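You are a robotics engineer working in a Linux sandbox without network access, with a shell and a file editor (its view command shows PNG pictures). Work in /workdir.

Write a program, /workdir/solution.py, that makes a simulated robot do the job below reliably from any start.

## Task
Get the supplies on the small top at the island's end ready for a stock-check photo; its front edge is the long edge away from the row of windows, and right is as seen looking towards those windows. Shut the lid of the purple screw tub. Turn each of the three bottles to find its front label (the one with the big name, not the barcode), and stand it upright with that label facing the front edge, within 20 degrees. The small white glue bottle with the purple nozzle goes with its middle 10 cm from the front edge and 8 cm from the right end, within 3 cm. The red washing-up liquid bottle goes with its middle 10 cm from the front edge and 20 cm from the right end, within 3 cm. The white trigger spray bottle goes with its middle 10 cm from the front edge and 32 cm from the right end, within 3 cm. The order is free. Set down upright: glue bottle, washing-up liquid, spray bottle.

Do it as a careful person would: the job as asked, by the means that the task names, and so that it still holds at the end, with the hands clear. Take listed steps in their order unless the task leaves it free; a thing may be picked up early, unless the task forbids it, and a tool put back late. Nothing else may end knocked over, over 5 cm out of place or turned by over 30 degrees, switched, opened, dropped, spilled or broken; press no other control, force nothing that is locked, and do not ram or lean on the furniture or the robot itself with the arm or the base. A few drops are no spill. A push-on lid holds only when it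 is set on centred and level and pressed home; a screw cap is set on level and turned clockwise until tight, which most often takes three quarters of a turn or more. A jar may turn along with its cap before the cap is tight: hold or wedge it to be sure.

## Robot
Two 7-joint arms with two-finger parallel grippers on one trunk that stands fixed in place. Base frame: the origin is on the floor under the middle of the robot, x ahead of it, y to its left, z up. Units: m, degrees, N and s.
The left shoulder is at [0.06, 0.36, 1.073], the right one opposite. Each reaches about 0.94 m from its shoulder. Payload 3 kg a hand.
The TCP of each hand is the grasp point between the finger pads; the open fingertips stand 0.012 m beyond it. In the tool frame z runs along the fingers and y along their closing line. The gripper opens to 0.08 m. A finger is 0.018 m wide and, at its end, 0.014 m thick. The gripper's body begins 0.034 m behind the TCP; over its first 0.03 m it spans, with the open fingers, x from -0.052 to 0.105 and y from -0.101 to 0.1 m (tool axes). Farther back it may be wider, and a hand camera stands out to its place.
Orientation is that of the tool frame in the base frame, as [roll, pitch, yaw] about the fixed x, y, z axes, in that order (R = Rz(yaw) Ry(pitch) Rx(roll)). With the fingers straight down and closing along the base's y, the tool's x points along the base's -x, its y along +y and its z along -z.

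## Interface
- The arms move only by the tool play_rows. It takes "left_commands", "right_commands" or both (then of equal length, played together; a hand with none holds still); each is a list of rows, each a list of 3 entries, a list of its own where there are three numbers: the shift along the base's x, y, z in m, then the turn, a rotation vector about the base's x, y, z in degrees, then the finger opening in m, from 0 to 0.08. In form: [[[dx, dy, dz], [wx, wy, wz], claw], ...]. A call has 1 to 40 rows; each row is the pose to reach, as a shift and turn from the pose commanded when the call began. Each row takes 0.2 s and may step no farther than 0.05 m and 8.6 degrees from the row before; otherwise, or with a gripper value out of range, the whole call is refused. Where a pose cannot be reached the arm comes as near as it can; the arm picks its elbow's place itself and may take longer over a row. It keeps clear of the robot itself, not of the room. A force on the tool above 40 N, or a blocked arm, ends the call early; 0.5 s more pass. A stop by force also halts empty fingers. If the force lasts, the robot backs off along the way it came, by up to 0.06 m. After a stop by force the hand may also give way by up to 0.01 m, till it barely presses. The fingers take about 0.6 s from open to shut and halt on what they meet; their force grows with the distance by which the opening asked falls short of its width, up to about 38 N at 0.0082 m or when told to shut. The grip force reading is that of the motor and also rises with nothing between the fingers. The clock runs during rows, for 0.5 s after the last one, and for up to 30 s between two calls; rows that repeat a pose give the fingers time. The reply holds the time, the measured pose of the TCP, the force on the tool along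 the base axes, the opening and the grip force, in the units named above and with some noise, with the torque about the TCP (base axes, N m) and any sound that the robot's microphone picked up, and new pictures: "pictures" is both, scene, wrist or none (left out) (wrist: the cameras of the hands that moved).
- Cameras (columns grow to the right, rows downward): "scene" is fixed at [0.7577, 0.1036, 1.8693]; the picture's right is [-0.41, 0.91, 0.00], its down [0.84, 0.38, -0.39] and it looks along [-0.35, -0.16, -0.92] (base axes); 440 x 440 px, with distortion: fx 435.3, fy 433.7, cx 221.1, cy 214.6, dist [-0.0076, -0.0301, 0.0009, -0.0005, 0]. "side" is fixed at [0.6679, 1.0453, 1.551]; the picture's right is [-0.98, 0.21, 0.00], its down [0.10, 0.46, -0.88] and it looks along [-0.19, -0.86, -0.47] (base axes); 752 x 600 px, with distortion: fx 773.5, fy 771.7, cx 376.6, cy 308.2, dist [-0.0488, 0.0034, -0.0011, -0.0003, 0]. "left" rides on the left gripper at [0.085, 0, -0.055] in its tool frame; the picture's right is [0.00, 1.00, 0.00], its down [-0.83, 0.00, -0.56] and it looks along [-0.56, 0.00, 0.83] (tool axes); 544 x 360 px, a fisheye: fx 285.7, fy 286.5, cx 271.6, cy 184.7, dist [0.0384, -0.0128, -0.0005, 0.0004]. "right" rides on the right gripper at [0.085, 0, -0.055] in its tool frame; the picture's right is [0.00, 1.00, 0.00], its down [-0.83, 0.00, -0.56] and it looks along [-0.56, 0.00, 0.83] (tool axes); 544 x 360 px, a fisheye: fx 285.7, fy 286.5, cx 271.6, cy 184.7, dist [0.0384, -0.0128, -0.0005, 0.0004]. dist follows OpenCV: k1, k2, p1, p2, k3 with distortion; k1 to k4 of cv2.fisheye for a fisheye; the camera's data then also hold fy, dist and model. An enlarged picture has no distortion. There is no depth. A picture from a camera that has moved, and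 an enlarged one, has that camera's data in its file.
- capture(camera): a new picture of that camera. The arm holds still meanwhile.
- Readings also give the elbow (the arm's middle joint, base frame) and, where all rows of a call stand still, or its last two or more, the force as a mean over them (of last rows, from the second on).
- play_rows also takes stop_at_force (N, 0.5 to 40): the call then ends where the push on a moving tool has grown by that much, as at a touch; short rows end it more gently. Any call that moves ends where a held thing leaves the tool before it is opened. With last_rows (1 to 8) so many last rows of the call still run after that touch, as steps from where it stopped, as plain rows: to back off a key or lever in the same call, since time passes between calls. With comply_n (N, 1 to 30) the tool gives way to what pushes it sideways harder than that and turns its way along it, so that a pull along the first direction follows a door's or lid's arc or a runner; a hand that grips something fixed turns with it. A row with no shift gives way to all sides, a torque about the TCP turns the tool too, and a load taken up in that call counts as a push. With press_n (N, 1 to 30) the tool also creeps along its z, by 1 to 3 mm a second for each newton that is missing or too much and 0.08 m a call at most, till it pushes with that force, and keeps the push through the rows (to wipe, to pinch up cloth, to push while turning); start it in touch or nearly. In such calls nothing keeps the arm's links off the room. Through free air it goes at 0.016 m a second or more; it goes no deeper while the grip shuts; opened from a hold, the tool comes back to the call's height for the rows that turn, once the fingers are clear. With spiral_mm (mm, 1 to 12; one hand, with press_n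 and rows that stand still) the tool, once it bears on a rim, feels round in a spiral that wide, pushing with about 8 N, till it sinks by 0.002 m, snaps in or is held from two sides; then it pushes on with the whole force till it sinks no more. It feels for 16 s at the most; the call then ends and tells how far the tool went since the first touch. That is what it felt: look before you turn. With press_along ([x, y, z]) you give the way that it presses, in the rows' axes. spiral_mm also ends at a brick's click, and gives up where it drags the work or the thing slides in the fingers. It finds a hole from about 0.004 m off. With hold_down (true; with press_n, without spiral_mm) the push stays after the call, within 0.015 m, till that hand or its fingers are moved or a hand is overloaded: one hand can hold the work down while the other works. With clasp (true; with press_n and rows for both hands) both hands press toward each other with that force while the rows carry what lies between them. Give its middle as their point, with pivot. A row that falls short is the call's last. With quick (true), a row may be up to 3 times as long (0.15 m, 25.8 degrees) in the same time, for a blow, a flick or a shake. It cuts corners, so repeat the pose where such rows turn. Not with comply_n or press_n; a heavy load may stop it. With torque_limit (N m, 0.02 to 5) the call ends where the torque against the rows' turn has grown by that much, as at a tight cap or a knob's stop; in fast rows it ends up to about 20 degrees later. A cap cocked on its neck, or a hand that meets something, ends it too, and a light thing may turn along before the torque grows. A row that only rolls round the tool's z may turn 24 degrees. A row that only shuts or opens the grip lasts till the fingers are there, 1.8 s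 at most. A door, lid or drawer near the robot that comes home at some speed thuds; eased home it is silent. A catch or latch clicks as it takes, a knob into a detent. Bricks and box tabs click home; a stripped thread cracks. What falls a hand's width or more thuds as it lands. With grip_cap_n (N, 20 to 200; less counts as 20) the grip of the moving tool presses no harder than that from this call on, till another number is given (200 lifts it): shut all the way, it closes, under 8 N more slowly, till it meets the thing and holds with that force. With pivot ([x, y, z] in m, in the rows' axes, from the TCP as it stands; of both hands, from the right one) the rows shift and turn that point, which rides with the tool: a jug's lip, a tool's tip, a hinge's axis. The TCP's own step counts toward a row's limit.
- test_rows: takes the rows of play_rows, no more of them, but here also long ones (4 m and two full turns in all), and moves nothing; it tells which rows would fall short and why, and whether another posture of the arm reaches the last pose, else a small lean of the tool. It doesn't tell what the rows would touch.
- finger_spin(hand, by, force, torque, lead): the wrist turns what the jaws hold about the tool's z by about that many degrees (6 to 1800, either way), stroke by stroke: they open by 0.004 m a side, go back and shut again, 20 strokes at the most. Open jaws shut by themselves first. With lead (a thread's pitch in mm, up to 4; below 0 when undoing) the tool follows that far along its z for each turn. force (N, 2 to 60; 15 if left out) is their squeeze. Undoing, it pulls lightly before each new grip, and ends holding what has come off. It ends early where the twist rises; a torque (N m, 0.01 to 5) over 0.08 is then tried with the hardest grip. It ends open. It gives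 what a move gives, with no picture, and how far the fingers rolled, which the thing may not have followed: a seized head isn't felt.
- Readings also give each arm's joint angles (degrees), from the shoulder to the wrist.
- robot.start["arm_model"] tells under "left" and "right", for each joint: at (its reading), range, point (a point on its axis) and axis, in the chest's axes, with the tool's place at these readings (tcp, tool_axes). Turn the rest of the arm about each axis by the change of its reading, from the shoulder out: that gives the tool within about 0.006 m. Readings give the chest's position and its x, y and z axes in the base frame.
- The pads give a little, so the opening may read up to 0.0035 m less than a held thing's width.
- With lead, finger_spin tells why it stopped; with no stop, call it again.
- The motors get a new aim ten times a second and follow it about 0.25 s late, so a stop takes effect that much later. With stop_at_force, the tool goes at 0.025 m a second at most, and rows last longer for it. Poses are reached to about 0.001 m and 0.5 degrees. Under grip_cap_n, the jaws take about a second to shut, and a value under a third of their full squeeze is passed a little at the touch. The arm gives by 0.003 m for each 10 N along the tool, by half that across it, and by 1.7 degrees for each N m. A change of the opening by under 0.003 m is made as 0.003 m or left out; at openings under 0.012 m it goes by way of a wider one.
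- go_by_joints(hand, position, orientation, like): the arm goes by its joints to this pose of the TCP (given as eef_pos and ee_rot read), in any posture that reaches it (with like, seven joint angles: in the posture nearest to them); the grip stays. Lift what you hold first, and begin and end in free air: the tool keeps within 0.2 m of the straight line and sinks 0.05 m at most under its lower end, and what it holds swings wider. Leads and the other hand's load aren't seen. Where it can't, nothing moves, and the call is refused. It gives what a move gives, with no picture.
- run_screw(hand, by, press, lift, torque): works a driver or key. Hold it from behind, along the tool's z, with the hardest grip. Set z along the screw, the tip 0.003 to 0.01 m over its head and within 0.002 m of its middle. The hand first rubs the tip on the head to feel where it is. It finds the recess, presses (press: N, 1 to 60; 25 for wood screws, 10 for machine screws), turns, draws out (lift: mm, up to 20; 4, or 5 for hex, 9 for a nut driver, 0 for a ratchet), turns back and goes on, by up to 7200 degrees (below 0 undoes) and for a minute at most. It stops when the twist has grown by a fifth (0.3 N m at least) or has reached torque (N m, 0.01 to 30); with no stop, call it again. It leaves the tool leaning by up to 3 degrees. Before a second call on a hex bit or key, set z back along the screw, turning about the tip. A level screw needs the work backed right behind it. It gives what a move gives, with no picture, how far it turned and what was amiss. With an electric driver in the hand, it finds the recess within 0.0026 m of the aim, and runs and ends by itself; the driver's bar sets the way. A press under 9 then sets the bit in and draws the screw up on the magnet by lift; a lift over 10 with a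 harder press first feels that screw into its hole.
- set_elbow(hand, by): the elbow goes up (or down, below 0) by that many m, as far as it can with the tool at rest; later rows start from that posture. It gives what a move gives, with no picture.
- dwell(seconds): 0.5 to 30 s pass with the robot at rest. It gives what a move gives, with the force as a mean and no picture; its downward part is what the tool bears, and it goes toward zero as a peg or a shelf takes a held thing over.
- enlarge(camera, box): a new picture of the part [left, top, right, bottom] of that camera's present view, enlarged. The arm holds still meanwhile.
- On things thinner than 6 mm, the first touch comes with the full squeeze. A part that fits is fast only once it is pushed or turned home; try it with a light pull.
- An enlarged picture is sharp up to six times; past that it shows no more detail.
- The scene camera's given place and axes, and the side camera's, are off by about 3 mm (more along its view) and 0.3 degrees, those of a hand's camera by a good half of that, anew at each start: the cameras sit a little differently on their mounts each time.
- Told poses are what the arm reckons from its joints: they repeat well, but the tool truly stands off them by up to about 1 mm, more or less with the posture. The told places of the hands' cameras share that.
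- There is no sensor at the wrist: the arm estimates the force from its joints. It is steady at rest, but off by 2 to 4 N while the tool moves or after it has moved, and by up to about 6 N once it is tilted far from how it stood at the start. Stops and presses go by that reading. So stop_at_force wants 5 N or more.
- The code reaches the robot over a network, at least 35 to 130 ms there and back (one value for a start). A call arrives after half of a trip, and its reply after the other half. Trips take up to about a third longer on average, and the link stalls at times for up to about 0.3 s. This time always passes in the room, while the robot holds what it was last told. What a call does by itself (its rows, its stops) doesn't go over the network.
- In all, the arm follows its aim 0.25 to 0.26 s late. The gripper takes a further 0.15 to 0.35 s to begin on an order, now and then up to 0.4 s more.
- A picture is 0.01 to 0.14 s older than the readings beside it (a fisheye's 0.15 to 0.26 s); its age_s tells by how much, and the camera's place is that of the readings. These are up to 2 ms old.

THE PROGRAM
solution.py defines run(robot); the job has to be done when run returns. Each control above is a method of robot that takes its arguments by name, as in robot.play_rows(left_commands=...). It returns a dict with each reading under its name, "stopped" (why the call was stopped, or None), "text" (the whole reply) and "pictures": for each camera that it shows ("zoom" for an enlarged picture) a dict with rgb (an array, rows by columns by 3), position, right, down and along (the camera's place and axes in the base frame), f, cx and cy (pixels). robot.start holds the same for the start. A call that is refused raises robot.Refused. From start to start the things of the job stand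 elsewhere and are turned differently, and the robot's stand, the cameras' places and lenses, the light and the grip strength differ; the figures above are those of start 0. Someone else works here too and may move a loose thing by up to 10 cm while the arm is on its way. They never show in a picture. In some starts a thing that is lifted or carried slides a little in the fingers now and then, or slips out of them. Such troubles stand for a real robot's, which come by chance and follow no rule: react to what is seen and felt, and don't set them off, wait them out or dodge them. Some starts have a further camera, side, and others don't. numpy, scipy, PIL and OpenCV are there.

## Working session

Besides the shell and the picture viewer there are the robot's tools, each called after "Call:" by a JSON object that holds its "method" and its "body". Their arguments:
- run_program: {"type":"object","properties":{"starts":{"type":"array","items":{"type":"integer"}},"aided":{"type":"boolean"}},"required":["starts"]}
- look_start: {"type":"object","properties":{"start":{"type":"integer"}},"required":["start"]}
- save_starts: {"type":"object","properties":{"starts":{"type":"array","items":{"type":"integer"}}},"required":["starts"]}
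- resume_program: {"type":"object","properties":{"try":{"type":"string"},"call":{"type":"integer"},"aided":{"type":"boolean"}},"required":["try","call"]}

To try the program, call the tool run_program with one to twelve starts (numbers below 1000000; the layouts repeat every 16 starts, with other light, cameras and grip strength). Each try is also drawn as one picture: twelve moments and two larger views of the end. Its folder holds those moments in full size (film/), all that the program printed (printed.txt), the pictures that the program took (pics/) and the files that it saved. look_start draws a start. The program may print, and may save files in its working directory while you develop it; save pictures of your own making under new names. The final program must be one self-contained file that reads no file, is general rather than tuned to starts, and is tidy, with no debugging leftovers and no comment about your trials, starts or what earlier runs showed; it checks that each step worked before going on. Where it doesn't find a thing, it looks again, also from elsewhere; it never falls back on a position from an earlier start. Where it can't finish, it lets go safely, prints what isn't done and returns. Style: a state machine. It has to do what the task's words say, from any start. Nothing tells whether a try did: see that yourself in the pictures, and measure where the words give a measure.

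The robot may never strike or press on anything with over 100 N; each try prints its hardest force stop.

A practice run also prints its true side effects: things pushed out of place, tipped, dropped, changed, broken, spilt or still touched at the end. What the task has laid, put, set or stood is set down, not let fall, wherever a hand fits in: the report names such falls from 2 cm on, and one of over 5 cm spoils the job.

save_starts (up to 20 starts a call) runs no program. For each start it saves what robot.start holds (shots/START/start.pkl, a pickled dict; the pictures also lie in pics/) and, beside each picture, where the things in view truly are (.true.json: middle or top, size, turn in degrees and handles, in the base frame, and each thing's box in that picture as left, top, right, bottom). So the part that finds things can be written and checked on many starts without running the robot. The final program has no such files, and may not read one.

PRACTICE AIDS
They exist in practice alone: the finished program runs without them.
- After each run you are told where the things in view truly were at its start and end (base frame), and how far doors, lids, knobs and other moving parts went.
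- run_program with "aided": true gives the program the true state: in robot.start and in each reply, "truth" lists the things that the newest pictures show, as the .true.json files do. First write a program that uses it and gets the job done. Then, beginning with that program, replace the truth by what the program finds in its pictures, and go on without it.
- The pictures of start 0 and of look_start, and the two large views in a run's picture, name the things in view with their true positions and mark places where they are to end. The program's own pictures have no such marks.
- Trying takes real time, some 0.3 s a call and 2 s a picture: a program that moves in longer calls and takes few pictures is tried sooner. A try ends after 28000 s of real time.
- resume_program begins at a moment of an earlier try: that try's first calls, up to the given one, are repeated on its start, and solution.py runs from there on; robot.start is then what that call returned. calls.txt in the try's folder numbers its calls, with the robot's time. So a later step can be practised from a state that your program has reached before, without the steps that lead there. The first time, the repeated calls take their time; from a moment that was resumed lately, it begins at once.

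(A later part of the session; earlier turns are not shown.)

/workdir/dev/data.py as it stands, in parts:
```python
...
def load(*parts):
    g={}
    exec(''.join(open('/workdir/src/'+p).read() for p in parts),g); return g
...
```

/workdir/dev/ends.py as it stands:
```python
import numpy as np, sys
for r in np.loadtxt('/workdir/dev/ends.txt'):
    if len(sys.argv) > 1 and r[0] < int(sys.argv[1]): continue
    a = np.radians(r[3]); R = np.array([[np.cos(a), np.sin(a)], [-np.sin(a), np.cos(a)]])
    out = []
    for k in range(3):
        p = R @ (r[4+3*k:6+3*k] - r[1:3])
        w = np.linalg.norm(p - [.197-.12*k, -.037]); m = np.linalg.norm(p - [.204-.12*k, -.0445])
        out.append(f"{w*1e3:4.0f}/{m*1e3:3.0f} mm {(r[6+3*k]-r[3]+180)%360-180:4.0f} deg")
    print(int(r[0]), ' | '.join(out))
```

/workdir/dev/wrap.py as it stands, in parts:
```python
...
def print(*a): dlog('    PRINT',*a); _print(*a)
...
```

Call:
{"method": "run_program", "body": {"starts": [108,109,110,111,112,113,114,115,116,117,118,119], "aided": false}}

```text
start 108: the program ran to its end; ended at 250 s after 219 calls; force stops 1, the hardest at 40 N; side effects: none; picture: runs/016_start108/film.png
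truly, at the start (base frame, m): screw tub lid middle [0.757, 0.205, 0.987], turned to 105.0 degrees (shut 0.0, open 115.0); glue bottle middle [0.461, -0.256, 0.957], turned -47.0 degrees; island return top top [0.59, -0.033, 0.87], turned -135.0 degrees; washing-up liquid middle [0.539, -0.173, 0.982], turned -5.0 degrees; spray bottle middle [0.715, -0.015, 1.005], turned -15.0 degrees; spray bottle trigger middle [0.679, -0.005, 1.095], turned to -0.0 degrees (shut 0.0, open 20.0); screw tub middle [0.715, 0.163, 0.905], turned -135.0 degrees
truly, at the end (base frame, m): screw tub lid middle [0.715, 0.163, 0.942], turned to -0.0 degrees (shut 0.0, open 115.0); glue bottle middle [0.427, -0.152, 0.958], turned -134.0 degrees; island return top top [0.59, -0.033, 0.87], turned -135.0 degrees; washing-up liquid middle [0.51, -0.063, 0.983], turned -132.0 degrees; spray bottle middle [0.595, 0.023, 1.005], turned -134.0 degrees
truly, parts that move: screw tub lid turns from 0 (shut) to 115 (open) degrees: 105 at the start, -0 to 105 on the way, -0 at the end; spray bottle trigger turns from 0 (shut) to 20 (open) degrees: -0 at the start, -0 to -0 on the way, -0 at the end
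The lid is shut and all three bottles are in place.

start 109: the program ran to its end; ended at 247 s after 229 calls; force stops 1, the hardest at 40 N; side effects: none; picture: runs/016_start109/film.png
truly, at the start (base frame, m): screw tub lid middle [0.744, 0.192, 0.987], turned to 105.0 degrees (shut 0.0, open 115.0); glue bottle middle [0.503, -0.248, 0.957], turned -29.0 degrees; island return top top [0.59, -0.033, 0.87], turned -135.0 degrees; washing-up liquid middle [0.652, -0.057, 0.982], turned -88.0 degrees; spray bottle middle [0.759, 0.001, 1.005], turned -15.0 degrees; spray bottle trigger middle [0.724, 0.011, 1.095], turned to -0.0 degrees (shut 0.0, open 20.0); screw tub middle [0.702, 0.151, 0.905], turned -135.0 degrees
truly, at the end (base frame, m): screw tub lid middle [0.702, 0.15, 0.942], turned to -0.0 degrees (shut 0.0, open 115.0); glue bottle middle [0.422, -0.146, 0.957], turned -141.0 degrees; island return top top [0.59, -0.033, 0.87], turned -135.0 degrees; washing-up liquid middle [0.508, -0.063, 0.982], turned -138.0 degrees; spray bottle middle [0.591, 0.025, 1.005], turned -135.0 degrees
truly, parts that move: screw tub lid turns from 0 (shut) to 115 (open) degrees: 105 at the start, 0 to 105 on the way, -0 at the end; spray bottle trigger turns from 0 (shut) to 20 (open) degrees: -0 at the start, -0 to -0 on the way, -0 at the end
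The lid is shut and all three bottles are in place.

start 110: the program ran to its end; ended at 249 s after 235 calls; force stops 0; side effects: none; picture: runs/016_start110/film.png
truly, at the start (base frame, m): screw tub lid middle [0.7, 0.148, 0.987], turned to 105.0 degrees (shut 0.0, open 115.0); glue bottle middle [0.458, -0.272, 0.957], turned -60.0 degrees; island return top top [0.519, -0.103, 0.87], turned -135.0 degrees; washing-up liquid middle [0.595, -0.169, 0.982], turned 85.0 degrees; spray bottle middle [0.676, -0.038, 1.005], turned -15.0 degrees; spray bottle trigger middle [0.641, -0.028, 1.095], turned to -0.0 degrees (shut 0.0, open 20.0); screw tub middle [0.658, 0.107, 0.905], turned -135.0 degrees
truly, at the end (base frame, m): screw tub lid middle [0.659, 0.107, 0.942], turned to -0.0 degrees (shut 0.0, open 115.0); glue bottle middle [0.352, -0.218, 0.958], turned -142.0 degrees; island return top top [0.519, -0.103, 0.87], turned -135.0 degrees; washing-up liquid middle [0.434, -0.13, 0.983], turned -134.0 degrees; spray bottle middle [0.523, -0.045, 1.005], turned -135.0 degrees
truly, parts that move: screw tub lid turns from 0 (shut) to 115 (open) degrees: 105 at the start, -0 to 105 on the way, -0 at the end; spray bottle trigger turns from 0 (shut) to 20 (open) degrees: -0 at the start, -0 to -0 on the way, -0 at the end
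The lid is shut and all three bottles are in place.

start 111: the program ran to its end; ended at 373 s after 397 calls; force stops 0; side effects: none; picture: runs/016_start111/film.png
truly, at the start (base frame, m): screw tub lid middle [0.768, 0.146, 0.987], turned to 105.0 degrees (shut 0.0, open 115.0); glue bottle middle [0.52, -0.239, 0.957], turned -48.0 degrees; island return top top [0.59, -0.103, 0.87], turned -135.0 degrees; washing-up liquid middle [0.677, -0.109, 0.982], turned 147.0 degrees; spray bottle middle [0.81, 0.015, 1.005], turned -15.0 degrees; spray bottle trigger middle [0.775, 0.025, 1.095], turned to -0.0 degrees (shut 0.0, open 20.0); screw tub middle [0.726, 0.104, 0.905], turned -135.0 degrees
truly, at the end (base frame, m): screw tub lid middle [0.726, 0.103, 0.942], turned to -0.0 degrees (shut 0.0, open 115.0); glue bottle middle [0.424, -0.219, 0.958], turned -148.0 degrees; island return top top [0.59, -0.103, 0.87], turned -135.0 degrees; washing-up liquid middle [0.503, -0.136, 0.983], turned -138.0 degrees; spray bottle middle [0.592, -0.048, 1.005], turned -135.0 degrees
truly, parts that move: screw tub lid turns from 0 (shut) to 115 (open) degrees: 105 at the start, -0 to 105 on the way, -0 at the end; spray bottle trigger turns from 0 (shut) to 20 (open) degrees: -0 at the start, -0 to -0 on the way, -0 at the end
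The glue bottle does not sit in the fingers as it did.
The glue bottle does not sit in the fingers as it did.
The lid is shut and all three bottles are in place.

start 112: the program ran to its end; ended at 228 s after 220 calls; force stops 0; side effects: none; picture: runs/016_start112/film.png
truly, at the start (base frame, m): screw tub lid middle [0.687, 0.206, 0.987], turned to 105.0 degrees (shut 0.0, open 115.0); glue bottle middle [0.457, -0.222, 0.957], turned -11.0 degrees; island return top top [0.519, -0.033, 0.87], turned -135.0 degrees; washing-up liquid middle [0.545, -0.111, 0.982], turned -39.0 degrees; spray bottle middle [0.657, -0.025, 1.005], turned -15.0 degrees; spray bottle trigger middle [0.621, -0.015, 1.095], turned to -0.0 degrees (shut 0.0, open 20.0); screw tub middle [0.646, 0.165, 0.905], turned -135.0 degrees
truly, at the end (base frame, m): screw tub lid middle [0.645, 0.164, 0.942], turned to -0.0 degrees (shut 0.0, open 115.0); glue bottle middle [0.354, -0.15, 0.958], turned -135.0 degrees; island return top top [0.519, -0.033, 0.87], turned -135.0 degrees; washing-up liquid middle [0.44, -0.064, 0.982], turned -137.0 degrees; spray bottle middle [0.524, 0.024, 1.005], turned -135.0 degrees
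truly, parts that move: screw tub lid turns from 0 (shut) to 115 (open) degrees: 105 at the start, -0 to 105 on the way, -0 at the end; spray bottle trigger turns from 0 (shut) to 20 (open) degrees: -0 at the start, -0 to -0 on the way, -0 at the end
The lid is shut and all three bottles are in place.

start 113: the program ran to its end; ended at 259 s after 235 calls; force stops 0; side effects: none; picture: runs/016_start113/film.png
truly, at the start (base frame, m): screw tub lid middle [0.716, 0.164, 0.987], turned to 105.0 degrees (shut 0.0, open 115.0); glue bottle middle [0.498, -0.211, 0.957], turned -54.0 degrees; island return top top [0.554, -0.068, 0.87], turned -135.0 degrees; washing-up liquid middle [0.582, -0.139, 0.982], turned 65.0 degrees; spray bottle middle [0.669, -0.065, 1.005], turned -15.0 degrees; spray bottle trigger middle [0.633, -0.056, 1.095], turned to -0.0 degrees (shut 0.0, open 20.0); screw tub middle [0.674, 0.122, 0.905], turned -135.0 degrees
truly, at the end (base frame, m): screw tub lid middle [0.674, 0.122, 0.942], turned to -0.0 degrees (shut 0.0, open 115.0); glue bottle middle [0.385, -0.184, 0.957], turned -139.0 degrees; island return top top [0.554, -0.068, 0.87], turned -135.0 degrees; washing-up liquid middle [0.468, -0.099, 0.983], turned -139.0 degrees; spray bottle middle [0.555, -0.013, 1.005], turned -135.0 degrees
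truly, parts that move: screw tub lid turns from 0 (shut) to 115 (open) degrees: 105 at the start, -0 to 105 on the way, -0 at the end; spray bottle trigger turns from 0 (shut) to 20 (open) degrees: -0 at the start, -0 to -0 on the way, -0 at the end
The lid is shut and all three bottles are in place.

start 114: the program ran to its end; ended at 225 s after 235 calls; force stops 0; side effects: none; picture: runs/016_start114/film.png
truly, at the start (base frame, m): screw tub lid middle [0.413, 0.639, 0.987], turned to 105.0 degrees (shut 0.0, open 115.0); glue bottle middle [0.561, 0.185, 0.957], turned 78.0 degrees; island return top top [0.49, 0.394, 0.87], turned -90.0 degrees; washing-up liquid middle [0.559, 0.328, 0.982], turned -9.0 degrees; spray bottle middle [0.564, 0.483, 1.005], turned 30.0 degrees; spray bottle trigger middle [0.532, 0.464, 1.095], turned to -0.0 degrees (shut 0.0, open 20.0); screw tub middle [0.413, 0.58, 0.905], turned -90.0 degrees
truly, at the end (base frame, m): screw tub lid middle [0.413, 0.579, 0.942], turned to -0.0 degrees (shut 0.0, open 115.0); glue bottle middle [0.454, 0.198, 0.958], turned -91.0 degrees; island return top top [0.49, 0.394, 0.87], turned -90.0 degrees; washing-up liquid middle [0.451, 0.32, 0.983], turned -89.0 degrees; spray bottle middle [0.452, 0.438, 1.005], turned -90.0 degrees; spray bottle trigger middle [0.452, 0.475, 1.095], turned to -0.0 degrees (shut 0.0, open 20.0)
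truly, parts that move: screw tub lid turns from 0 (shut) to 115 (open) degrees: 105 at the start, -0 to 105 on the way, -0 at the end; spray bottle trigger turns from 0 (shut) to 20 (open) degrees: -0 at the start, -0 to -0 on the way, -0 at the end
The lid is shut and all three bottles are in place.

start 115: the program ran to its end; ended at 279 s after 273 calls; force stops 1, the hardest at 40 N; side effects: none; picture: runs/016_start115/film.png
truly, at the start (base frame, m): screw tub lid middle [0.742, 0.161, 0.987], turned to 105.0 degrees (shut 0.0, open 115.0); glue bottle middle [0.484, -0.218, 0.957], turned -61.0 degrees; island return top top [0.59, -0.032, 0.87], turned -135.0 degrees; washing-up liquid middle [0.593, -0.129, 0.982], turned 174.0 degrees; spray bottle middle [0.705, -0.042, 1.005], turned -15.0 degrees; spray bottle trigger middle [0.67, -0.033, 1.095], turned to -0.0 degrees (shut 0.0, open 20.0); screw tub middle [0.701, 0.12, 0.905], turned -135.0 degrees
truly, at the end (base frame, m): screw tub lid middle [0.701, 0.119, 0.942], turned to -0.0 degrees (shut 0.0, open 115.0); glue bottle middle [0.424, -0.147, 0.957], turned -137.0 degrees; island return top top [0.59, -0.032, 0.87], turned -135.0 degrees; washing-up liquid middle [0.505, -0.059, 0.982], turned -129.0 degrees; spray bottle middle [0.593, 0.026, 1.005], turned -135.0 degrees
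truly, parts that move: screw tub lid turns from 0 (shut) to 115 (open) degrees: 105 at the start, -0 to 105 on the way, -0 at the end; spray bottle trigger turns from 0 (shut) to 20 (open) degrees: -0 at the start, -0 to -0 on the way, -0 at the end
The glue bottle does not sit in the fingers as it did.
Trouble in grip: the right hand was stopped: stopped in row 5 (right hand): the force on the tool passed its limit at 40 N (the readings are from after the stop); the commanded pose is now the measured one.
The spray bottle does not sit in the fingers as it did.
The lid is shut and all three bottles are in place.

start 116: the program ran to its end; ended at 229 s after 219 calls; force stops 0; side effects: none; picture: runs/016_start116/film.png
truly, at the start (base frame, m): screw tub lid middle [0.719, 0.168, 0.987], turned to 105.0 degrees (shut 0.0, open 115.0); glue bottle middle [0.435, -0.292, 0.957], turned 50.0 degrees; island return top top [0.554, -0.068, 0.87], turned -135.0 degrees; washing-up liquid middle [0.578, -0.163, 0.982], turned -104.0 degrees; spray bottle middle [0.7, -0.023, 1.005], turned -15.0 degrees; spray bottle trigger middle [0.665, -0.014, 1.095], turned to -0.0 degrees (shut 0.0, open 20.0); screw tub middle [0.677, 0.126, 0.905], turned -135.0 degrees
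truly, at the end (base frame, m): screw tub lid middle [0.677, 0.125, 0.942], turned to -0.0 degrees (shut 0.0, open 115.0); glue bottle middle [0.388, -0.185, 0.957], turned -133.0 degrees; island return top top [0.554, -0.068, 0.87], turned -135.0 degrees; washing-up liquid middle [0.473, -0.097, 0.982], turned -136.0 degrees; spray bottle middle [0.561, -0.011, 1.005], turned -135.0 degrees
truly, parts that move: screw tub lid turns from 0 (shut) to 115 (open) degrees: 105 at the start, -0 to 105 on the way, -0 at the end; spray bottle trigger turns from 0 (shut) to 20 (open) degrees: -0 at the start, -0 to -0 on the way, -0 at the end
The lid is shut and all three bottles are in place.

start 117: the program ran to its end; ended at 242 s after 229 calls; force stops 0; side effects: none; picture: runs/016_start117/film.png
truly, at the start (base frame, m): screw tub lid middle [0.595, 0.167, 0.987], turned to 105.0 degrees (shut 0.0, open 115.0); glue bottle middle [0.377, -0.261, 0.957], turned 61.0 degrees; island return top top [0.484, -0.068, 0.87], turned -135.0 degrees; washing-up liquid middle [0.483, -0.158, 0.982], turned -125.0 degrees; spray bottle middle [0.596, -0.026, 1.005], turned -15.0 degrees; spray bottle trigger middle [0.56, -0.017, 1.095], turned to -0.0 degrees (shut 0.0, open 20.0); screw tub middle [0.554, 0.125, 0.905], turned -135.0 degrees
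truly, at the end (base frame, m): screw tub lid middle [0.553, 0.125, 0.942], turned to -0.0 degrees (shut 0.0, open 115.0); glue bottle middle [0.313, -0.187, 0.957], turned -139.0 degrees; island return top top [0.484, -0.068, 0.87], turned -135.0 degrees; washing-up liquid middle [0.4, -0.102, 0.982], turned -138.0 degrees; spray bottle middle [0.487, -0.012, 1.005], turned -135.0 degrees
truly, parts that move: screw tub lid turns from 0 (shut) to 115 (open) degrees: 105 at the start, -0 to 105 on the way, -0 at the end; spray bottle trigger turns from 0 (shut) to 20 (open) degrees: -0 at the start, -0 to -0 on the way, -0 at the end
The lid is shut and all three bottles are in place.

start 118: the program ran to its end; ended at 265 s after 260 calls; force stops 0; side effects: none; picture: runs/016_start118/film.png
truly, at the start (base frame, m): screw tub lid middle [0.765, 0.143, 0.987], turned to 105.0 degrees (shut 0.0, open 115.0); glue bottle middle [0.586, -0.23, 0.957], turned -48.0 degrees; island return top top [0.59, -0.103, 0.87], turned -135.0 degrees; washing-up liquid middle [0.67, -0.155, 0.982], turned -27.0 degrees; spray bottle middle [0.76, -0.063, 1.005], turned -15.0 degrees; spray bottle trigger middle [0.724, -0.054, 1.095], turned to -0.0 degrees (shut 0.0, open 20.0); screw tub middle [0.723, 0.101, 0.905], turned -135.0 degrees
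truly, at the end (base frame, m): screw tub lid middle [0.723, 0.1, 0.942], turned to -0.0 degrees (shut 0.0, open 115.0); glue bottle middle [0.42, -0.218, 0.957], turned -144.0 degrees; island return top top [0.59, -0.103, 0.87], turned -135.0 degrees; washing-up liquid middle [0.504, -0.133, 0.983], turned -132.0 degrees; spray bottle middle [0.588, -0.048, 1.005], turned -135.0 degrees
truly, parts that move: screw tub lid turns from 0 (shut) to 115 (open) degrees: 105 at the start, -0 to 105 on the way, -0 at the end; spray bottle trigger turns from 0 (shut) to 20 (open) degrees: -0 at the start, -0 to -0 on the way, -0 at the end
The lid is shut and all three bottles are in place.

start 119: the program ran to its end; ended at 249 s after 239 calls; force stops 0; side effects: none; picture: runs/016_start119/film.png
truly, at the start (base frame, m): screw tub lid middle [0.703, 0.201, 0.987], turned to 105.0 degrees (shut 0.0, open 115.0); glue bottle middle [0.443, -0.238, 0.957], turned 53.0 degrees; island return top top [0.59, -0.033, 0.87], turned -135.0 degrees; washing-up liquid middle [0.556, -0.142, 0.982], turned 60.0 degrees; spray bottle middle [0.704, -0.004, 1.005], turned -15.0 degrees; spray bottle trigger middle [0.669, 0.005, 1.095], turned to -0.0 degrees (shut 0.0, open 20.0); screw tub middle [0.661, 0.159, 0.905], turned -135.0 degrees
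truly, at the end (base frame, m): screw tub lid middle [0.661, 0.159, 0.942], turned to -0.0 degrees (shut 0.0, open 115.0); glue bottle middle [0.422, -0.146, 0.957], turned -136.0 degrees; island return top top [0.59, -0.033, 0.87], turned -135.0 degrees; washing-up liquid middle [0.505, -0.064, 0.983], turned -137.0 degrees; spray bottle middle [0.592, 0.025, 1.005], turned -135.0 degrees
truly, parts that move: screw tub lid turns from 0 (shut) to 115 (open) degrees: 105 at the start, -0 to 105 on the way, -0 at the end; spray bottle trigger turns from 0 (shut) to 20 (open) degrees: -0 at the start, -0 to -0 on the way, -0 at the end
The lid is shut and all three bottles are in place.
```

```bash
cd /workdir; cat >> dev/ends.txt <<'E'
108 .59 -.033 -135 .427 -.152 -134 .51 -.063 -132 .595 .023 -134
109 .59 -.033 -135 .422 -.146 -141 .508 -.063 -138 .591 .025 -135
110 .519 -.103 -135 .352 -.218 -142 .434 -.13 -134 .523 -.045 -135
111 .59 -.103 -135 .424 -.219 -148 .503 -.136 -138 .592 -.048 -135
112 .519 -.033 -135 .354 -.15 -135 .44 -.064 -137 .524 .024 -135
113 .554 -.068 -135 .385 -.184 -139 .468 -.099 -139 .555 -.013 -135
114 .49 .394 -90 .454 .198 -91 .451 .32 -89 .452 .438 -90
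115 .59 -.032 -135 .424 -.147 -137 .505 -.059 -129 .593 .026 -135
116 .554 -.068 -135 .388 -.185 -133 .473 -.097 -136 .561 -.011 -135
117 .484 -.068 -135 .313 -.187 -139 .4 -.102 -138 .487 -.012 -135
118 .59 -.103 -135 .42 -.218 -144 .504 -.133 -132 .588 -.048 -135
119 .59 -.033 -135 .422 -.146 -136 .505 -.064 -137 .592 .025 -135
E
python dev/ends.py 108
cat runs/016_start115/calls.txt | awk '{printf "%s %s %s; ", $1,$2,$4; if (NF>4) print $0}' | cut -c1-7000; ls runs/016_start115/pics | wc -l; ls runs/016_start115/pics | tr '\n' ' ' | cut -c1-3000; cat src/p4_arm.py
```

```text
108    6/ 14 mm    1 deg |    2/ 11 mm    3 deg |    1/ 11 mm    1 deg
109    3/  8 mm   -6 deg |    2/  9 mm   -3 deg |    4/  7 mm    0 deg
110    2/  9 mm   -7 deg |    5/  6 mm    1 deg |    1/ 10 mm    0 deg
111    3/ 10 mm  -13 deg |    8/  6 mm   -3 deg |    3/  8 mm    0 deg
112    4/ 12 mm    0 deg |    3/ 12 mm   -2 deg |    1/ 11 mm    0 deg
113    5/  7 mm   -4 deg |    6/  6 mm   -4 deg |    4/  7 mm    0 deg
114    1/ 12 mm   -1 deg |    4/ 11 mm    1 deg |    1/ 10 mm    0 deg
115    2/ 10 mm   -2 deg |    5/  6 mm    6 deg |    2/  9 mm    0 deg
116    4/ 11 mm    2 deg |    1/ 10 mm   -1 deg |    3/ 13 mm    0 deg
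117    8/  8 mm   -4 deg |    7/  9 mm   -3 deg |    1/  9 mm    0 deg
118    5/  6 mm   -9 deg |    6/  5 mm    3 deg |    6/  4 mm    0 deg
119    3/  8 mm   -1 deg |    5/  7 mm   -2 deg |    3/  8 mm    0 deg
1 6.6 play_rows; 2 9.8 play_rows; 3 10.8 play_rows; 4 13.9 play_rows; 5 14.0 test_rows; 6 17.2 play_rows; 7 17.2 capture; 8 20.4 play_rows; 9 20.5 capture; 10 20.6 capture; 11 20.6 capture; 12 20.7 capture; 13 27.5 test_rows; 14 30.6 play_rows; 15 30.7 capture; 16 30.8 capture; 17 30.9 capture; 18 30.9 capture; 19 33.3 play_rows; 20 33.4 capture; 21 33.5 capture; 22 33.5 capture; 23 33.6 capture; 24 35.2 play_rows; 25 38.3 play_rows; 26 38.3 capture; 27 38.4 capture; 28 38.5 capture; 29 38.6 capture; 30 40.2 play_rows; 31 42.0 play_rows; 32 42.0 capture; 33 43.2 play_rows; 34 43.3 capture; 35 43.4 capture; 36 43.5 capture; 37 43.5 capture; 38 46.4 play_rows; 39 46.4 capture; 40 46.5 capture; 41 46.5 capture; 42 46.6 capture; 43 49.9 play_rows; 44 50.0 capture; 45 50.0 capture; 46 50.1 capture; 47 50.2 capture; 48 50.4 capture; 49 52.1 play_rows; 50 54.1 play_rows; 51 54.1 capture; 52 54.2 capture; 53 54.3 capture; 54 54.4 capture; 55 56.4 play_rows; 56 58.6 play_rows; 57 60.3 play_rows; 58 63.9 play_rows; 59 64.0 test_rows; 60 67.1 play_rows; 61 67.2 capture; 62 70.4 play_rows; 63 70.4 capture; 64 70.5 capture; 65 70.6 capture; 66 70.6 capture; 67 77.4 test_rows; 68 80.7 play_rows; 69 80.8 capture; 70 80.9 capture; 71 80.9 capture; 72 81.0 capture; 73 83.5 play_rows; 74 83.5 capture; 75 83.6 capture; 76 83.7 capture; 77 83.7 capture; 78 85.3 play_rows; 79 88.2 play_rows; 80 88.3 capture; 81 88.4 capture; 82 88.4 capture; 83 88.5 capture; 84 90.1 play_rows; 85 91.8 play_rows; 86 91.9 capture; 87 93.5 play_rows; 88 93.5 capture; 89 93.6 capture; 90 93.7 capture; 91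 93.8 capture; 92 96.5 play_rows; 93 96.6 capture; 94 96.6 capture; 95 96.7 capture; 96 96.8 capture; 97 97.4 capture; 98 99.7 play_rows; 99 101.9 play_rows; 100 104.0 play_rows; 101 105.8 play_rows; 102 109.8 play_rows; 103 109.8 test_rows; 104 113.0 play_rows; 105 113.1 capture; 106 116.2 play_rows; 107 116.3 capture; 108 116.4 capture; 109 116.5 capture; 110 116.5 capture; 111 123.2 test_rows; 112 126.9 play_rows; 113 127.0 capture; 114 127.0 capture; 115 127.1 capture; 116 127.2 capture; 117 129.0 play_rows; 118 129.1 capture; 119 129.2 capture; 120 129.2 capture; 121 129.3 capture; 122 130.9 play_rows; 123 133.9 play_rows; 124 133.9 capture; 125 134.0 capture; 126 134.1 capture; 127 134.2 capture; 128 135.8 play_rows; 129 137.8 play_rows; 130 137.8 capture; 131 139.4 play_rows; 132 139.5 capture; 133 139.6 capture; 134 139.7 capture; 135 139.7 capture; 136 142.2 play_rows; 137 142.3 capture; 138 142.4 capture; 139 142.4 capture; 140 142.5 capture; 141 144.9 play_rows; 142 145.0 capture; 143 145.1 capture; 144 145.2 capture; 145 145.2 capture; 146 147.7 play_rows; 147 147.7 capture; 148 147.8 capture; 149 147.9 capture; 150 147.9 capture; 151 148.6 capture; 152 150.9 play_rows; 153 152.9 play_rows; 154 155.1 play_rows; 155 156.2 play_rows; 156 160.0 play_rows; 157 160.1 test_rows; 158 163.2 play_rows; 159 163.3 capture; 160 166.7 play_rows; 161 166.7 capture; 162 166.8 capture; 163 166.9 capture; 164 166.9 capture; 165 173.1 test_rows; 166 176.9 play_rows; 167 176.9 capture; 168 177.0 capture; 169 177.1 capture; 170 177.2 capture; 171 179.6 play_rows; 172 179.6 capture; 173 179.7 capture; 174 179.8 capture; 175 179.9 capture; 176 181.4 play_rows; 177 184.4 play_rows; 178 184.4 capture; 179 184.5 capture; 180 184.6 capture; 181 184.7 capture; 182 193.2 play_rows; 183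 197.5 play_rows; 184 199.6 play_rows; 185 201.8 play_rows; 186 205.6 play_rows; 187 205.6 test_rows; 188 208.8 play_rows; 189 208.9 capture; 190 212.2 play_rows; 191 212.3 capture; 192 212.4 capture; 193 212.4 capture; 194 212.5 capture; 195 218.7 test_rows; 196 223.0 play_rows; 197 223.1 capture; 198 223.1 capture; 199 223.2 capture; 200 223.3 capture; 201 224.9 play_rows; 202 227.8 play_rows; 203 227.9 capture; 204 228.0 capture; 205 228.1 capture; 206 228.1 capture; 207 229.7 play_rows; 208 231.7 play_rows; 209 231.7 capture; 210 233.3 play_rows; 211 233.4 capture; 212 233.5 capture; 213 233.6 capture; 214 233.6 capture; 215 236.5 play_rows; 216 236.6 capture; 217 236.6 capture; 218 236.7 capture; 219 236.8 capture; 220 237.0 capture; 221 238.8 play_rows; 222 240.6 play_rows; 223 240.6 capture; 224 240.7 capture; 225 240.8 capture; 226 240.8 capture; 227 243.3 play_rows; 228 243.3 capture; 229 243.4 capture; 230 243.5 capture; 231 243.6 capture; 232 245.2 play_rows; 233 247.1 play_rows; 234 247.2 capture; 235 248.8 play_rows; 236 248.9 capture; 237 248.9 capture; 238 249.0 capture; 239 249.1 capture; 240 250.6 play_rows; 241 250.7 capture; 242 250.8 capture; 243 250.8 capture; 244 250.9 capture; 245 253.7 play_rows; 246 253.8 capture; 247 253.8 capture; 248 253.9 capture; 249 254.0 capture; 250 256.6 play_rows; 251 256.6 capture; 252 256.7 capture; 253 256.8 capture; 254 256.8 capture; 255 259.7 play_rows; 256 259.8 capture; 257 259.9 capture; 258 260.0 capture; 259 260.1 capture; 260 260.5 capture; 261 262.8 play_rows; 262 265.6 play_rows; 263 267.8 play_rows; 264 268.7 play_rows; 265 272.7 play_rows; 266 272.8 test_rows; 267 275.9 play_rows; 268 276.0 capture; 269 279.2 play_rows; 270 279.2 capture; 271 279.3 capture; 272 279.4 capture; 273 279.4 capture; 
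352
000_left.json 000_left.png 000_right.json 000_right.png 000_scene.json 000_scene.png 000_side.json 000_side.png 009_left.json 009_left.png 012_scene.json 012_scene.png 013_right.json 013_right.png 014_left.json 014_left.png 015_side.json 015_side.png 019_right.json 019_right.png 020_scene.json 020_scene.png 021_left.json 021_left.png 022_side.json 022_side.png 024_right.json 024_right.png 025_scene.json 025_scene.png 026_left.json 026_left.png 027_side.json 027_side.png 030_right.json 030_right.png 031_scene.json 031_scene.png 032_left.json 032_left.png 033_side.json 033_side.png 036_right.json 036_right.png 038_right.json 038_right.png 039_scene.json 039_scene.png 040_left.json 040_left.png 041_side.json 041_side.png 043_right.json 043_right.png 044_scene.json 044_scene.png 045_left.json 045_left.png 046_side.json 046_side.png 048_right.json 048_right.png 049_scene.json 049_scene.png 050_left.json 050_left.png 051_side.json 051_side.png 052_right.json 052_right.png 055_right.json 055_right.png 056_scene.json 056_scene.png 057_left.json 057_left.png 058_side.json 058_side.png 067_left.json 067_left.png 069_scene.json 069_scene.png 070_right.json 070_right.png 071_left.json 071_left.png 072_side.json 072_side.png 076_right.json 076_right.png 077_scene.json 077_scene.png 078_left.json 078_left.png 079_side.json 079_side.png 081_right.json 081_right.png 082_scene.json 082_scene.png 083_left.json 083_left.png 084_side.json 084_side.png 087_right.json 087_right.png 088_scene.json 088_scene.png 089_left.json 089_left.png 090_side.json 090_side.png 093_right.json 093_right.png 096_right.json 096_right.png 097_scene.json 097_scene.png 098_left.json 098_left.png 099_side.json 099_side.png 101_right.json 101_right.png 102_scene.json 102_scene.png 103_left.json 103_left.png 104_side.json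 104_side.png 105_right.json 105_right.png 115_left.json 115_left.png 118_scene.json 118_scene.png 119_right.json 119_right.png 120_left.json 120_left.png 121_side.json 121_side.png 125_right.json 125_right.png 126_scene.json 126_scene.png 127_left.json 127_left.png 128_side.json 128_side.png 130_right.json 130_right.png 131_scene.json 131_scene.png 132_left.json 132_left.png 133_side.json 133_side.png 136_right.json 136_right.png 137_scene.json 137_scene.png 138_left.json 138_left.png 139_side.json 139_side.png 142_right.json 142_right.png 144_right.json 144_right.png 145_scene.json 145_scene.png 146_left.json 146_left.png 147_side.json 147_side.png 149_right.json 149_right.png 150_scene.json 150_scene.png 151_left.json 151_left.png 152_side.json 152_side.png 154_right.json 154_right.png 155_scene.json 155_scene.png 156_left.json 156_left.png 157_side.json 157_side.png 159_right.json 159_right.png 160_scene.json 160_scene.png 161_left.json 161_left.png 162_side.json 162_side.png 163_right.json 163_right.png 172_left.json 172_left.png 175_scene.json 175_scene.png 176_right.json 176_right.png 177_left.json 177_left.png 178_side.json 178_side.png 182_left.json 182_left.png 183

# -------------------------------------------------------------------------------------- arms
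# A hand's pose is [x, y, z, heading, tilt]. With no tilt the fingers point straight down and the
# hand's camera looks along the heading; a tilt swings the fingers towards the heading. Headings
# are not wrapped: they follow the wrist joint, which can't turn all the way round.

UPPER_ARM, FOREARM, FOREARM_BEND, WRIST_OFFSET, TOOL_LENGTH = 0.3266, 0.3928, 12.1, 0.088, 0.207
OPEN, SHUT = 0.08, 0.0
# Paces, as the shift and the turn of one row.
TRAVEL_STEP, CARRY_STEP, CAREFUL_STEP = (0.04, 8.0), (0.018, 6.0), (0.008, 3.0)
SETTLING_STEP, PRESSING_STEP = (0.003, 3.0), (0.0005, 3.0)


class Trouble(Exception):
    """A step did not go as planned; the state machine decides how to go on."""


def tool_axes(poses):
    ahead, tilt = level(poses[..., 3]), np.radians(poses[..., 4:5])
    z = np.sin(tilt) * ahead - np.cos(tilt) * UP
    y = np.cross(UP, ahead)
    return np.stack([np.cross(y, z), y, z], -1)


def on_tool(points, poses):
    """Points of the tool, in the base frame, at one pose or at each of many."""
    return points @ np.swapaxes(tool_axes(poses), -1, -2) + poses[..., None, :3]


def backed_off(pose, distance):
    """The pose drawn back along the fingers."""
    return pose - distance * np.insert(tool_axes(pose)[..., 2], [3, 3], 0, axis=-1)


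def raised(pose, height):
    return pose + height * (np.arange(pose.shape[-1]) == 2)


class Link:
    """The connection to the robot, with the newest readings and the sounds heard."""

    def __init__(self, robot):
        self.robot, self.readings, self.sounds = robot, dict(robot.start), []

    def call(self, control, **arguments):
        try:
            reply = getattr(self.robot, control)(**arguments)
        except self.robot.Refused as refusal:
            raise Trouble(f"{control} was refused: {refusal}") from refusal
        self.readings.update(reply)
        if reply.get("heard"):
            self.sounds.append(str(reply["heard"]))
        return reply


class Arm:
    def __init__(self, link, side):
        self.link, self.side = link, side
        self.sense = 1.0 if side == "left" else -1.0
        self.model = link.readings["arm_model"][side]
        self.chest = np.array(link.readings["chest position"])
        self.shoulder = self.chest + self.model["point"][0]
        self.claw = OPEN

    def read(self, name):
        return np.array(self.link.readings[f"{self.side}_{name}"], float)

    def axes(self):
        return Rotation.from_euler("xyz", self.read("ee_rot"), degrees=True).as_matrix()

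    def pose(self):
        axes, position = self.axes(), self.read("eef_pos")
        rough = bearing(position - self.shoulder) + self.sense * self.read("joint angles")[6]
        heading = rough + wrap(bearing(axes[:, 1]) - 90.0 - rough)
        tilt = np.degrees(np.arctan2(axes[:, 2] @ level(heading), -axes[2, 2]))
        return np.array([*position, heading, tilt])

    def joints(self):
        """Where the seven joints are now."""
        points, turn, shift = [], np.eye(3), self.chest
        for point, axis, change in zip(np.array(self.model["point"]), np.array(self.model["axis"]),
                                       self.read("joint angles") - self.model["at"]):
            points.append(turn @ point + shift)
            turn = turn @ Rotation.from_rotvec(axis * change, degrees=True).as_matrix()
            shift = points[-1] - turn @ point
        return np.array(points)

    def balls(self):
        """Balls (x, y, z, radius) that cover the arm, the hand and the fingers."""
        half = float(self.read("opening")) / 2
        fingers = [(x, side * (half + out), z, radius) for x in (-0.004, 0.004) for side in (-1, 1)
                   for out, z, radius in ((0.007, 0.006, 0.008), (0.007, -0.004, 0.008), (0.011, -0.013, 0.010),
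                                          (0.018, -0.022, 0.012), (0.026, -0.030, 0.012))]
        hand = np.vstack([np.insert(HAND_BODY, 3, 0.011, axis=1), fingers])
        hand[:, :3] = hand[:, :3] @ self.axes().T + self.read("eef_pos")
        flange = self.read("eef_pos") - 0.17 * self.axes()[:, 2]
        links = subdivide([self.shoulder - 0.3 * UP, *self.joints()[1:], flange], 0.03)
        return np.vstack([hand, np.insert(links, 3, 0.08, axis=1)])

    def headings(self, position, heading):
        """The unwrapped forms of a heading that the wrist may take at that position."""
        low, high = self.model["range"][6]
        middle = bearing(position - self.shoulder) + self.sense * (low + high) / 2
        return middle + wrap(heading - middle)

    def slack(self, poses):
        """How far poses lie within the arm's reach and joint ranges, with the elbow up. A degree
        counts as a millimetre."""
        axes = tool_axes(poses)
        z = axes[..., 2]
        flange = poses[..., :3] - TOOL_LENGTH * z - self.shoulder
        forearm = unit(flange * [1, 1, 0])
        for _ in range(4):
            offset = unit(forearm - np.sum(forearm * z, -1, keepdims=True) * z)
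            wrist = flange - WRIST_OFFSET * offset
            span = np.linalg.norm(wrist, axis=-1)
            at_wrist = np.arccos(np.clip((span ** 2 + FOREARM ** 2 - UPPER_ARM ** 2) / (2 * span * FOREARM), -1, 1))
            pitch = (np.arcsin(wrist[..., 2] / span) - at_wrist - np.radians(FOREARM_BEND))[..., None]
            forearm = np.cos(pitch) * unit(wrist * [1, 1, 0]) + np.sin(pitch) * UP
        bend = np.degrees(np.arccos(np.clip(np.sum(forearm * z, -1), -1, 1)))
        rough = poses[..., 3] - bearing(wrist)
        roll = np.degrees(np.arctan2(-np.sum(offset * axes[..., 1], -1), -np.sum(offset * axes[..., 0], -1)))
        roll = self.sense * (rough + wrap(roll - rough))
        low, high = self.model["range"][6]
        angles = np.min([roll - low - 15, high - 15 - roll, bend - 20, 160 - bend], axis=0)
        return np.min([UPPER_ARM + FOREARM - 0.012 - span, span - 0.26,
                       np.linalg.norm(wrist[..., :2], axis=-1) - 0.16, angles / 1000], axis=0)

    def viewpoint(self, place, target):
        """The pose that puts the hand's camera at that place, looking at the target."""
        sight = unit(target - place)
        pose = np.array([0, 0, 0, self.headings(place, bearing(sight)), np.degrees(np.arccos(-sight[2])) - CAMERA_LEAN])
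        pose[:3] = place - tool_axes(pose) @ CAMERA_PLACE
        return pose

    def rows(self, poses):
        """Poses as rows for the robot: shifts and turns from where the hand is."""
        turns = Rotation.from_matrix(tool_axes(poses) @ self.axes().T).as_rotvec(degrees=True)
        for k in range(1, len(turns)):
            if np.linalg.norm(turns[k] - turns[k - 1]) > 180:
                turns[k] -= 360 * unit(turns[k])
        return [[shift.tolist(), turn.tolist(), self.claw]
                for shift, turn in zip(poses[:, :3] - self.read("eef_pos"), turns)]

    def can_follow(self, waypoints):
        """Asks the robot whether it reaches all these poses, one after the other."""
        poses = subdivide([self.pose(), *waypoints], np.array([0.3, 0.3, 0.3, 60, 60]))[1:41]
        return "fall short" not in self.link.call("test_rows", **{f"{self.side}_commands": self.rows(poses)})["text"]

    def eased(self, waypoints, step):
        """Poses, one for each row, that start and stop gently at each waypoint and then rest."""
        poses, last = [], self.pose()
        for pose in waypoints:
            change = pose - last
            length = max(np.linalg.norm(change[:3]) / step[0], np.linalg.norm(change[3:]) / step[1])
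            count = int(np.ceil(length)) + (2 if length > 1.5 else 0)
            pace = np.minimum(np.minimum(np.arange(1, count + 1), np.arange(count, 0, -1)), 2.5)
            poses.extend(last + change * share for share in np.cumsum(pace) / pace.sum())
            last = pose
        return np.array([*poses, last])

    def play(self, poses, **options):
        return self.link.call("play_rows", **{f"{self.side}_commands": self.rows(poses)}, **options)

    def follow(self, waypoints, step=TRAVEL_STEP, **options):
        """Moves through the waypoints. Returns the last reply; it tells if the move was stopped."""
        poses = self.eased(waypoints, step)
        for part in in_batches(poses, 40):
            reply = self.play(part, **options)
            if reply["stopped"]:
                break
        return reply

    def go(self, waypoints, step=TRAVEL_STEP, **options):
        """Moves through the waypoints and checks that the hand got to the last one."""
        for _ in range(2):
            reply = self.follow(waypoints, step, **options)
            if reply["stopped"]:
                raise Trouble(f"the {self.side} hand was stopped: {reply['stopped']}")
            miss = self.pose() - waypoints[-1]
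            if np.linalg.norm(miss[:3]) < 0.005 and np.linalg.norm(miss[3:]) < 3:
                return
            waypoints = waypoints[-1:]
        raise Trouble(f"the {self.side} hand did not get to its place")

    def is_empty(self):
        """Whether the fingers have got to the opening asked of them."""
        return self.read("opening") < self.claw + 0.0008

    def set_claw(self, opening):
        """Opens or shuts the fingers on the spot and returns the gap between them."""
        self.claw = opening
        self.link.call("play_rows", **{f"{self.side}_commands": [[[0, 0, 0], [0, 0, 0], opening]] * 3})
        return float(self.read("opening"))
```

```bash
cd /workdir; P=runs/016_start115/pics; cat dev/montage.py; dev/py dev/montage.py view/m115.png 3 0.9 $P/036_right.png $P/038_right.png $P/043_right.png $P/048_right.png $P/052_right.png $P/055_right.png; for f in 030 036 038 043 048 052 055; do echo $f $(python -c "
import json;d=json.load(open('$P/${f}_right.json'));print(d['position'],d['along'],d['right'])"); done; sed -n 50,60p runs/016_start115/calls.txt
```

```text
import sys, numpy as np
from PIL import Image, ImageDraw
def montage(files, out, cols, scale=1.0, labels=None):
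    ims=[Image.open(f).convert('RGB') if isinstance(f,str) else Image.fromarray(f) for f in files]
    w=int(max(i.width for i in ims)*scale); h=int(max(i.height for i in ims)*scale)
    rows=(len(ims)+cols-1)//cols
    M=Image.new('RGB',(w*cols,h*rows))
    for k,i in enumerate(ims):
        j=i.resize((int(i.width*scale),int(i.height*scale)),Image.LANCZOS)
        d=ImageDraw.Draw(j); d.text((3,3),labels[k] if labels else (files[k][-30:] if isinstance(files[k],str) else str(k)),fill=(255,255,0))
        M.paste(j,((k%cols)*w,(k//cols)*h))
    M.save(out)
if __name__=='__main__':
    montage(sys.argv[4:],sys.argv[1],int(sys.argv[2]),float(sys.argv[3]))
030 [0.413, -0.2657, 1.07] [0.4645, 0.3158, -0.8274] [-0.5623, 0.8269, -0.0001]
036 [0.4118, -0.2659, 1.0696] [0.4679, 0.3114, -0.8271] [-0.5551, 0.8319, -0.0009]
038 [0.4113, -0.2662, 1.0812] [0.4673, 0.312, -0.8273] [-0.5548, 0.832, 0.0003]
043 [0.3774, -0.2065, 1.0812] [0.5579, 0.076, -0.8265] [-0.1384, 0.9904, -0.0023]
048 [0.3606, -0.1422, 1.0822] [0.5352, -0.1818, -0.8249] [0.322, 0.9468, 0.0003]
052 [0.3606, -0.1422, 1.0822] [0.5352, -0.1818, -0.825] [0.3219, 0.9468, 0.0003]
055 [0.3618, -0.1426, 1.082] [0.5376, -0.1818, -0.8234] [0.3223, 0.9467, 0.0015]
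50 54.1 s play_rows
51 54.1 s capture
52 54.2 s capture
53 54.3 s capture
54 54.4 s capture
55 56.4 s play_rows
56 58.6 s play_rows
57 60.3 s play_rows
58 63.9 s play_rows
59 64.0 s test_rows
60 67.1 s play_rows
```

View /workdir/view/m115.png

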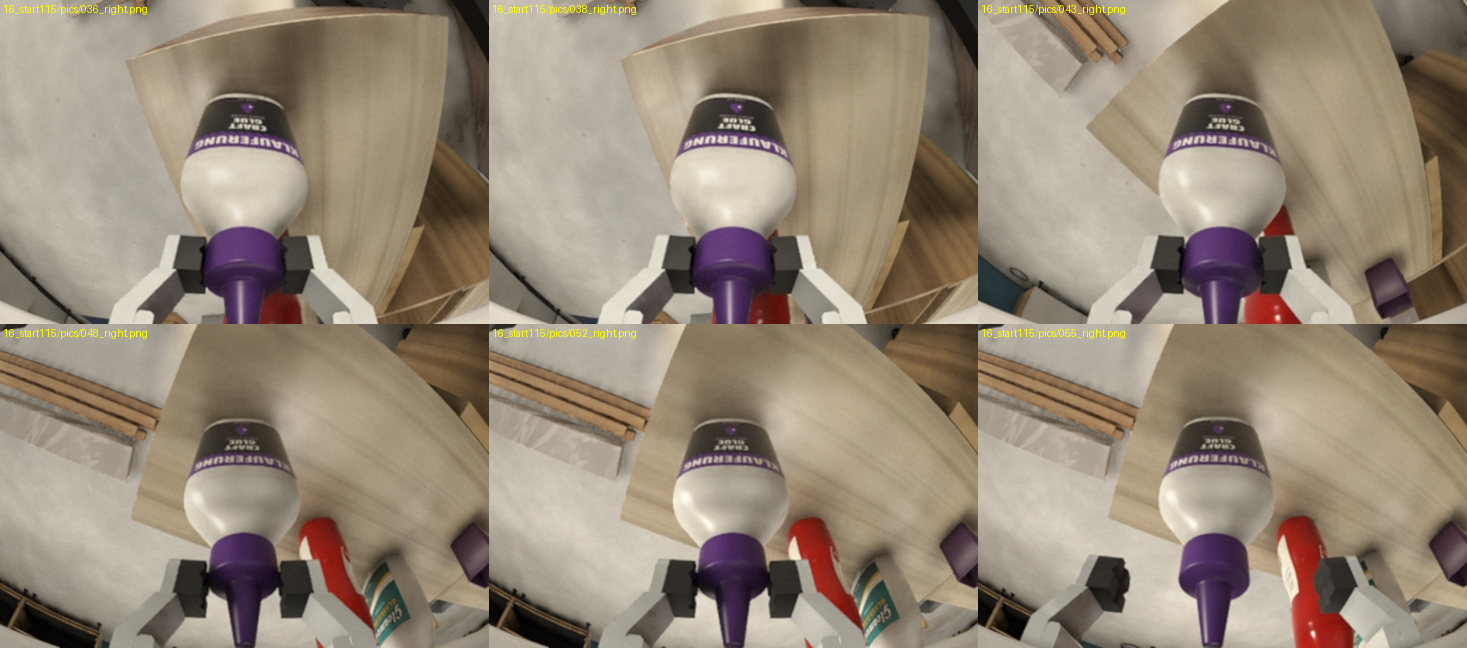

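```bash
cd /workdir; cp solution.py dev/solution_v1.py; cat > solution.py <<'E'
def run(robot):
    print(robot.start["text"][:1500])
    for cam in ("right", "side"):
        robot.capture(camera=cam)
E
cat src/p4b_eyes.py; grep -n "Grip\|grip" src/p2_shapes.py
```

```text
# -------------------------------------------------------------------------------------- eyes

SQUARE_CM, SHOWING, NOTABLE_SHIFT = 1e-4, 0.33, 0.02
HAND_TRUST, FIXED_TRUST = 1.0, 0.4
WORKSPACE = lattice(spread(0.1, 1.0, 0.008), spread(-0.8, 0.8, 0.008), [WORKTOP_HEIGHT])


class Eyes:
    """Takes pictures, and keeps what they show of the top and the things on it."""

    def __init__(self, link, arms):
        self.link, self.arms = link, arms
        pictures = link.robot.start["pictures"]
        self.cameras = list(pictures)
        self.fixed_places = [np.array(pictures[name]["position"]) for name in pictures if name not in SIDES]
        self.first_views = [self.view(name, picture) for name, picture in pictures.items()]
        # Until the top is found, this stand-in only serves to aim the cameras ahead of the robot.
        self.top, self.top_is_found, self.top_is_clear = Top([0.5, 0.0, WORKTOP_HEIGHT], -90.0), False, False
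        self.shapes, self.poses, self.tub_facing = dict(SHAPES), {}, None

    def view(self, camera, picture):
        robot = np.vstack([arm.balls() for arm in self.arms])
        return View(picture, HAND_TRUST if camera in SIDES else FIXED_TRUST, robot)

    def look(self, *cameras):
        views = [self.view(name, self.link.call("capture", camera=name)["pictures"][name]) for name in cameras]
        return [view.frame(self.top) for view in views] if self.top_is_found else views

    def look_closely(self, arm):
        """Views from all cameras. That of the working hand comes first and counts double."""
        views = self.look(*sorted(self.cameras, key=lambda name: name != arm.side))
        views[0].trust *= 2
        return views

    def things(self, but=None):
        return [(self.shapes[name], pose) for name, pose in self.poses.items() if name != but]

    def find_thing(self, views, name, spots):
        """Notes where the thing stands if two views agree on it. Returns whether it also shows
        plainly which way it faces."""
        search = Search(views, self.things(but=name))
        shapes = (SHAPES[TUB], SHUT_TUB) if name == TUB else (SHAPES[name],)
        pose, _, lead, shape = max(((*search.find(shape, spots), shape) for shape in shapes), key=lambda fit: fit[1])
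        shown, in_sight = search.evidence(shape, pose)
        witnesses = np.sum(shown > SHOWING * np.maximum(in_sight, 2.5 * SQUARE_CM))
        if witnesses < 2 or shown.sum() < SHOWING * in_sight.sum():
            self.poses.pop(name, None)
            return False
        self.poses[name], self.shapes[name] = pose, shape
        if shape is SHUT_TUB and self.tub_facing is not None:
            # Shut, the tub looks much the same from both sides; its hinge is where it was.
            pose[3] = self.tub_facing + wrap(2 * (pose[3] - self.tub_facing)) / 2
            return True
        return lead > 5 * SQUARE_CM

    def find_things(self, views, spots):
        """Looks for all things afresh, and once more for each now that it is known what hides it.
        Returns whether all show plainly."""
        self.poses = {}
        for name in (LIQUID, SPRAY, TUB, GLUE):
            self.find_thing(views, name, spots)
        return all([self.find_thing(views, name, spots) for name in (LIQUID, SPRAY, TUB, GLUE)])

    def find_top(self, views):
        """Finds the things anywhere in reach, and then the top that they stand on."""
        self.find_things(views, WORKSPACE)
        for _ in range(2):
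            top = OutlineSearch(views, self.things()).find() if self.poses else None
            if top is None:
                return
            self.top, self.top_is_found = top, True
            for view in views:
                view.frame(top)
        self.top_is_clear = OutlineSearch(views, self.things()).is_clear(self.top)

    def read(self, views):
        """Updates everything from these views. Returns whether all of it shows plainly."""
        if not self.top_is_clear:
            self.find_top(self.first_views + views)
        return self.top_is_found and self.find_things(views, self.top.spots(0.008, 0.015)) and self.top_is_clear

    def shift_of(self, views, name):
        """By how much the views correct the pose of a known thing; None if it has gone from there."""
        search, shape, pose = Search(views, self.things(but=name)), self.shapes[name], self.poses[name]
        if search.evidence(shape, pose)[1].sum() < 8 * SQUARE_CM:
            return np.zeros(4)
        found, _ = search.refine(shape, pose, (0.004, 0.004), 2, 3)
        shown, in_sight = search.evidence(shape, found).sum(1)
        return found - pose if shown > SHOWING * in_sight and np.linalg.norm(found - pose) < NOTABLE_SHIFT else None
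48:Grip = namedtuple("Grip", "height width claw headings")
57:    def __init__(self, parts, patches, beacon, grip=None, head=None):
63:        self.beacon, self.grip, self.head = beacon, grip, head
101:        (PURPLE, 0.135, 0.145, 0.155), Grip(0.1435, 0.029, 0.026, range(0, 360, 15))),
110:        (RED, 0.11, 0.14, 0.17), Grip(0.200, 0.030, 0.027, range(0, 360, 15))),
122:        (TEAL, 0.207, 0.215, 0.223), Grip(0.253, 0.024, 0.0, (0, 180)), SPRAY_HEAD),
```

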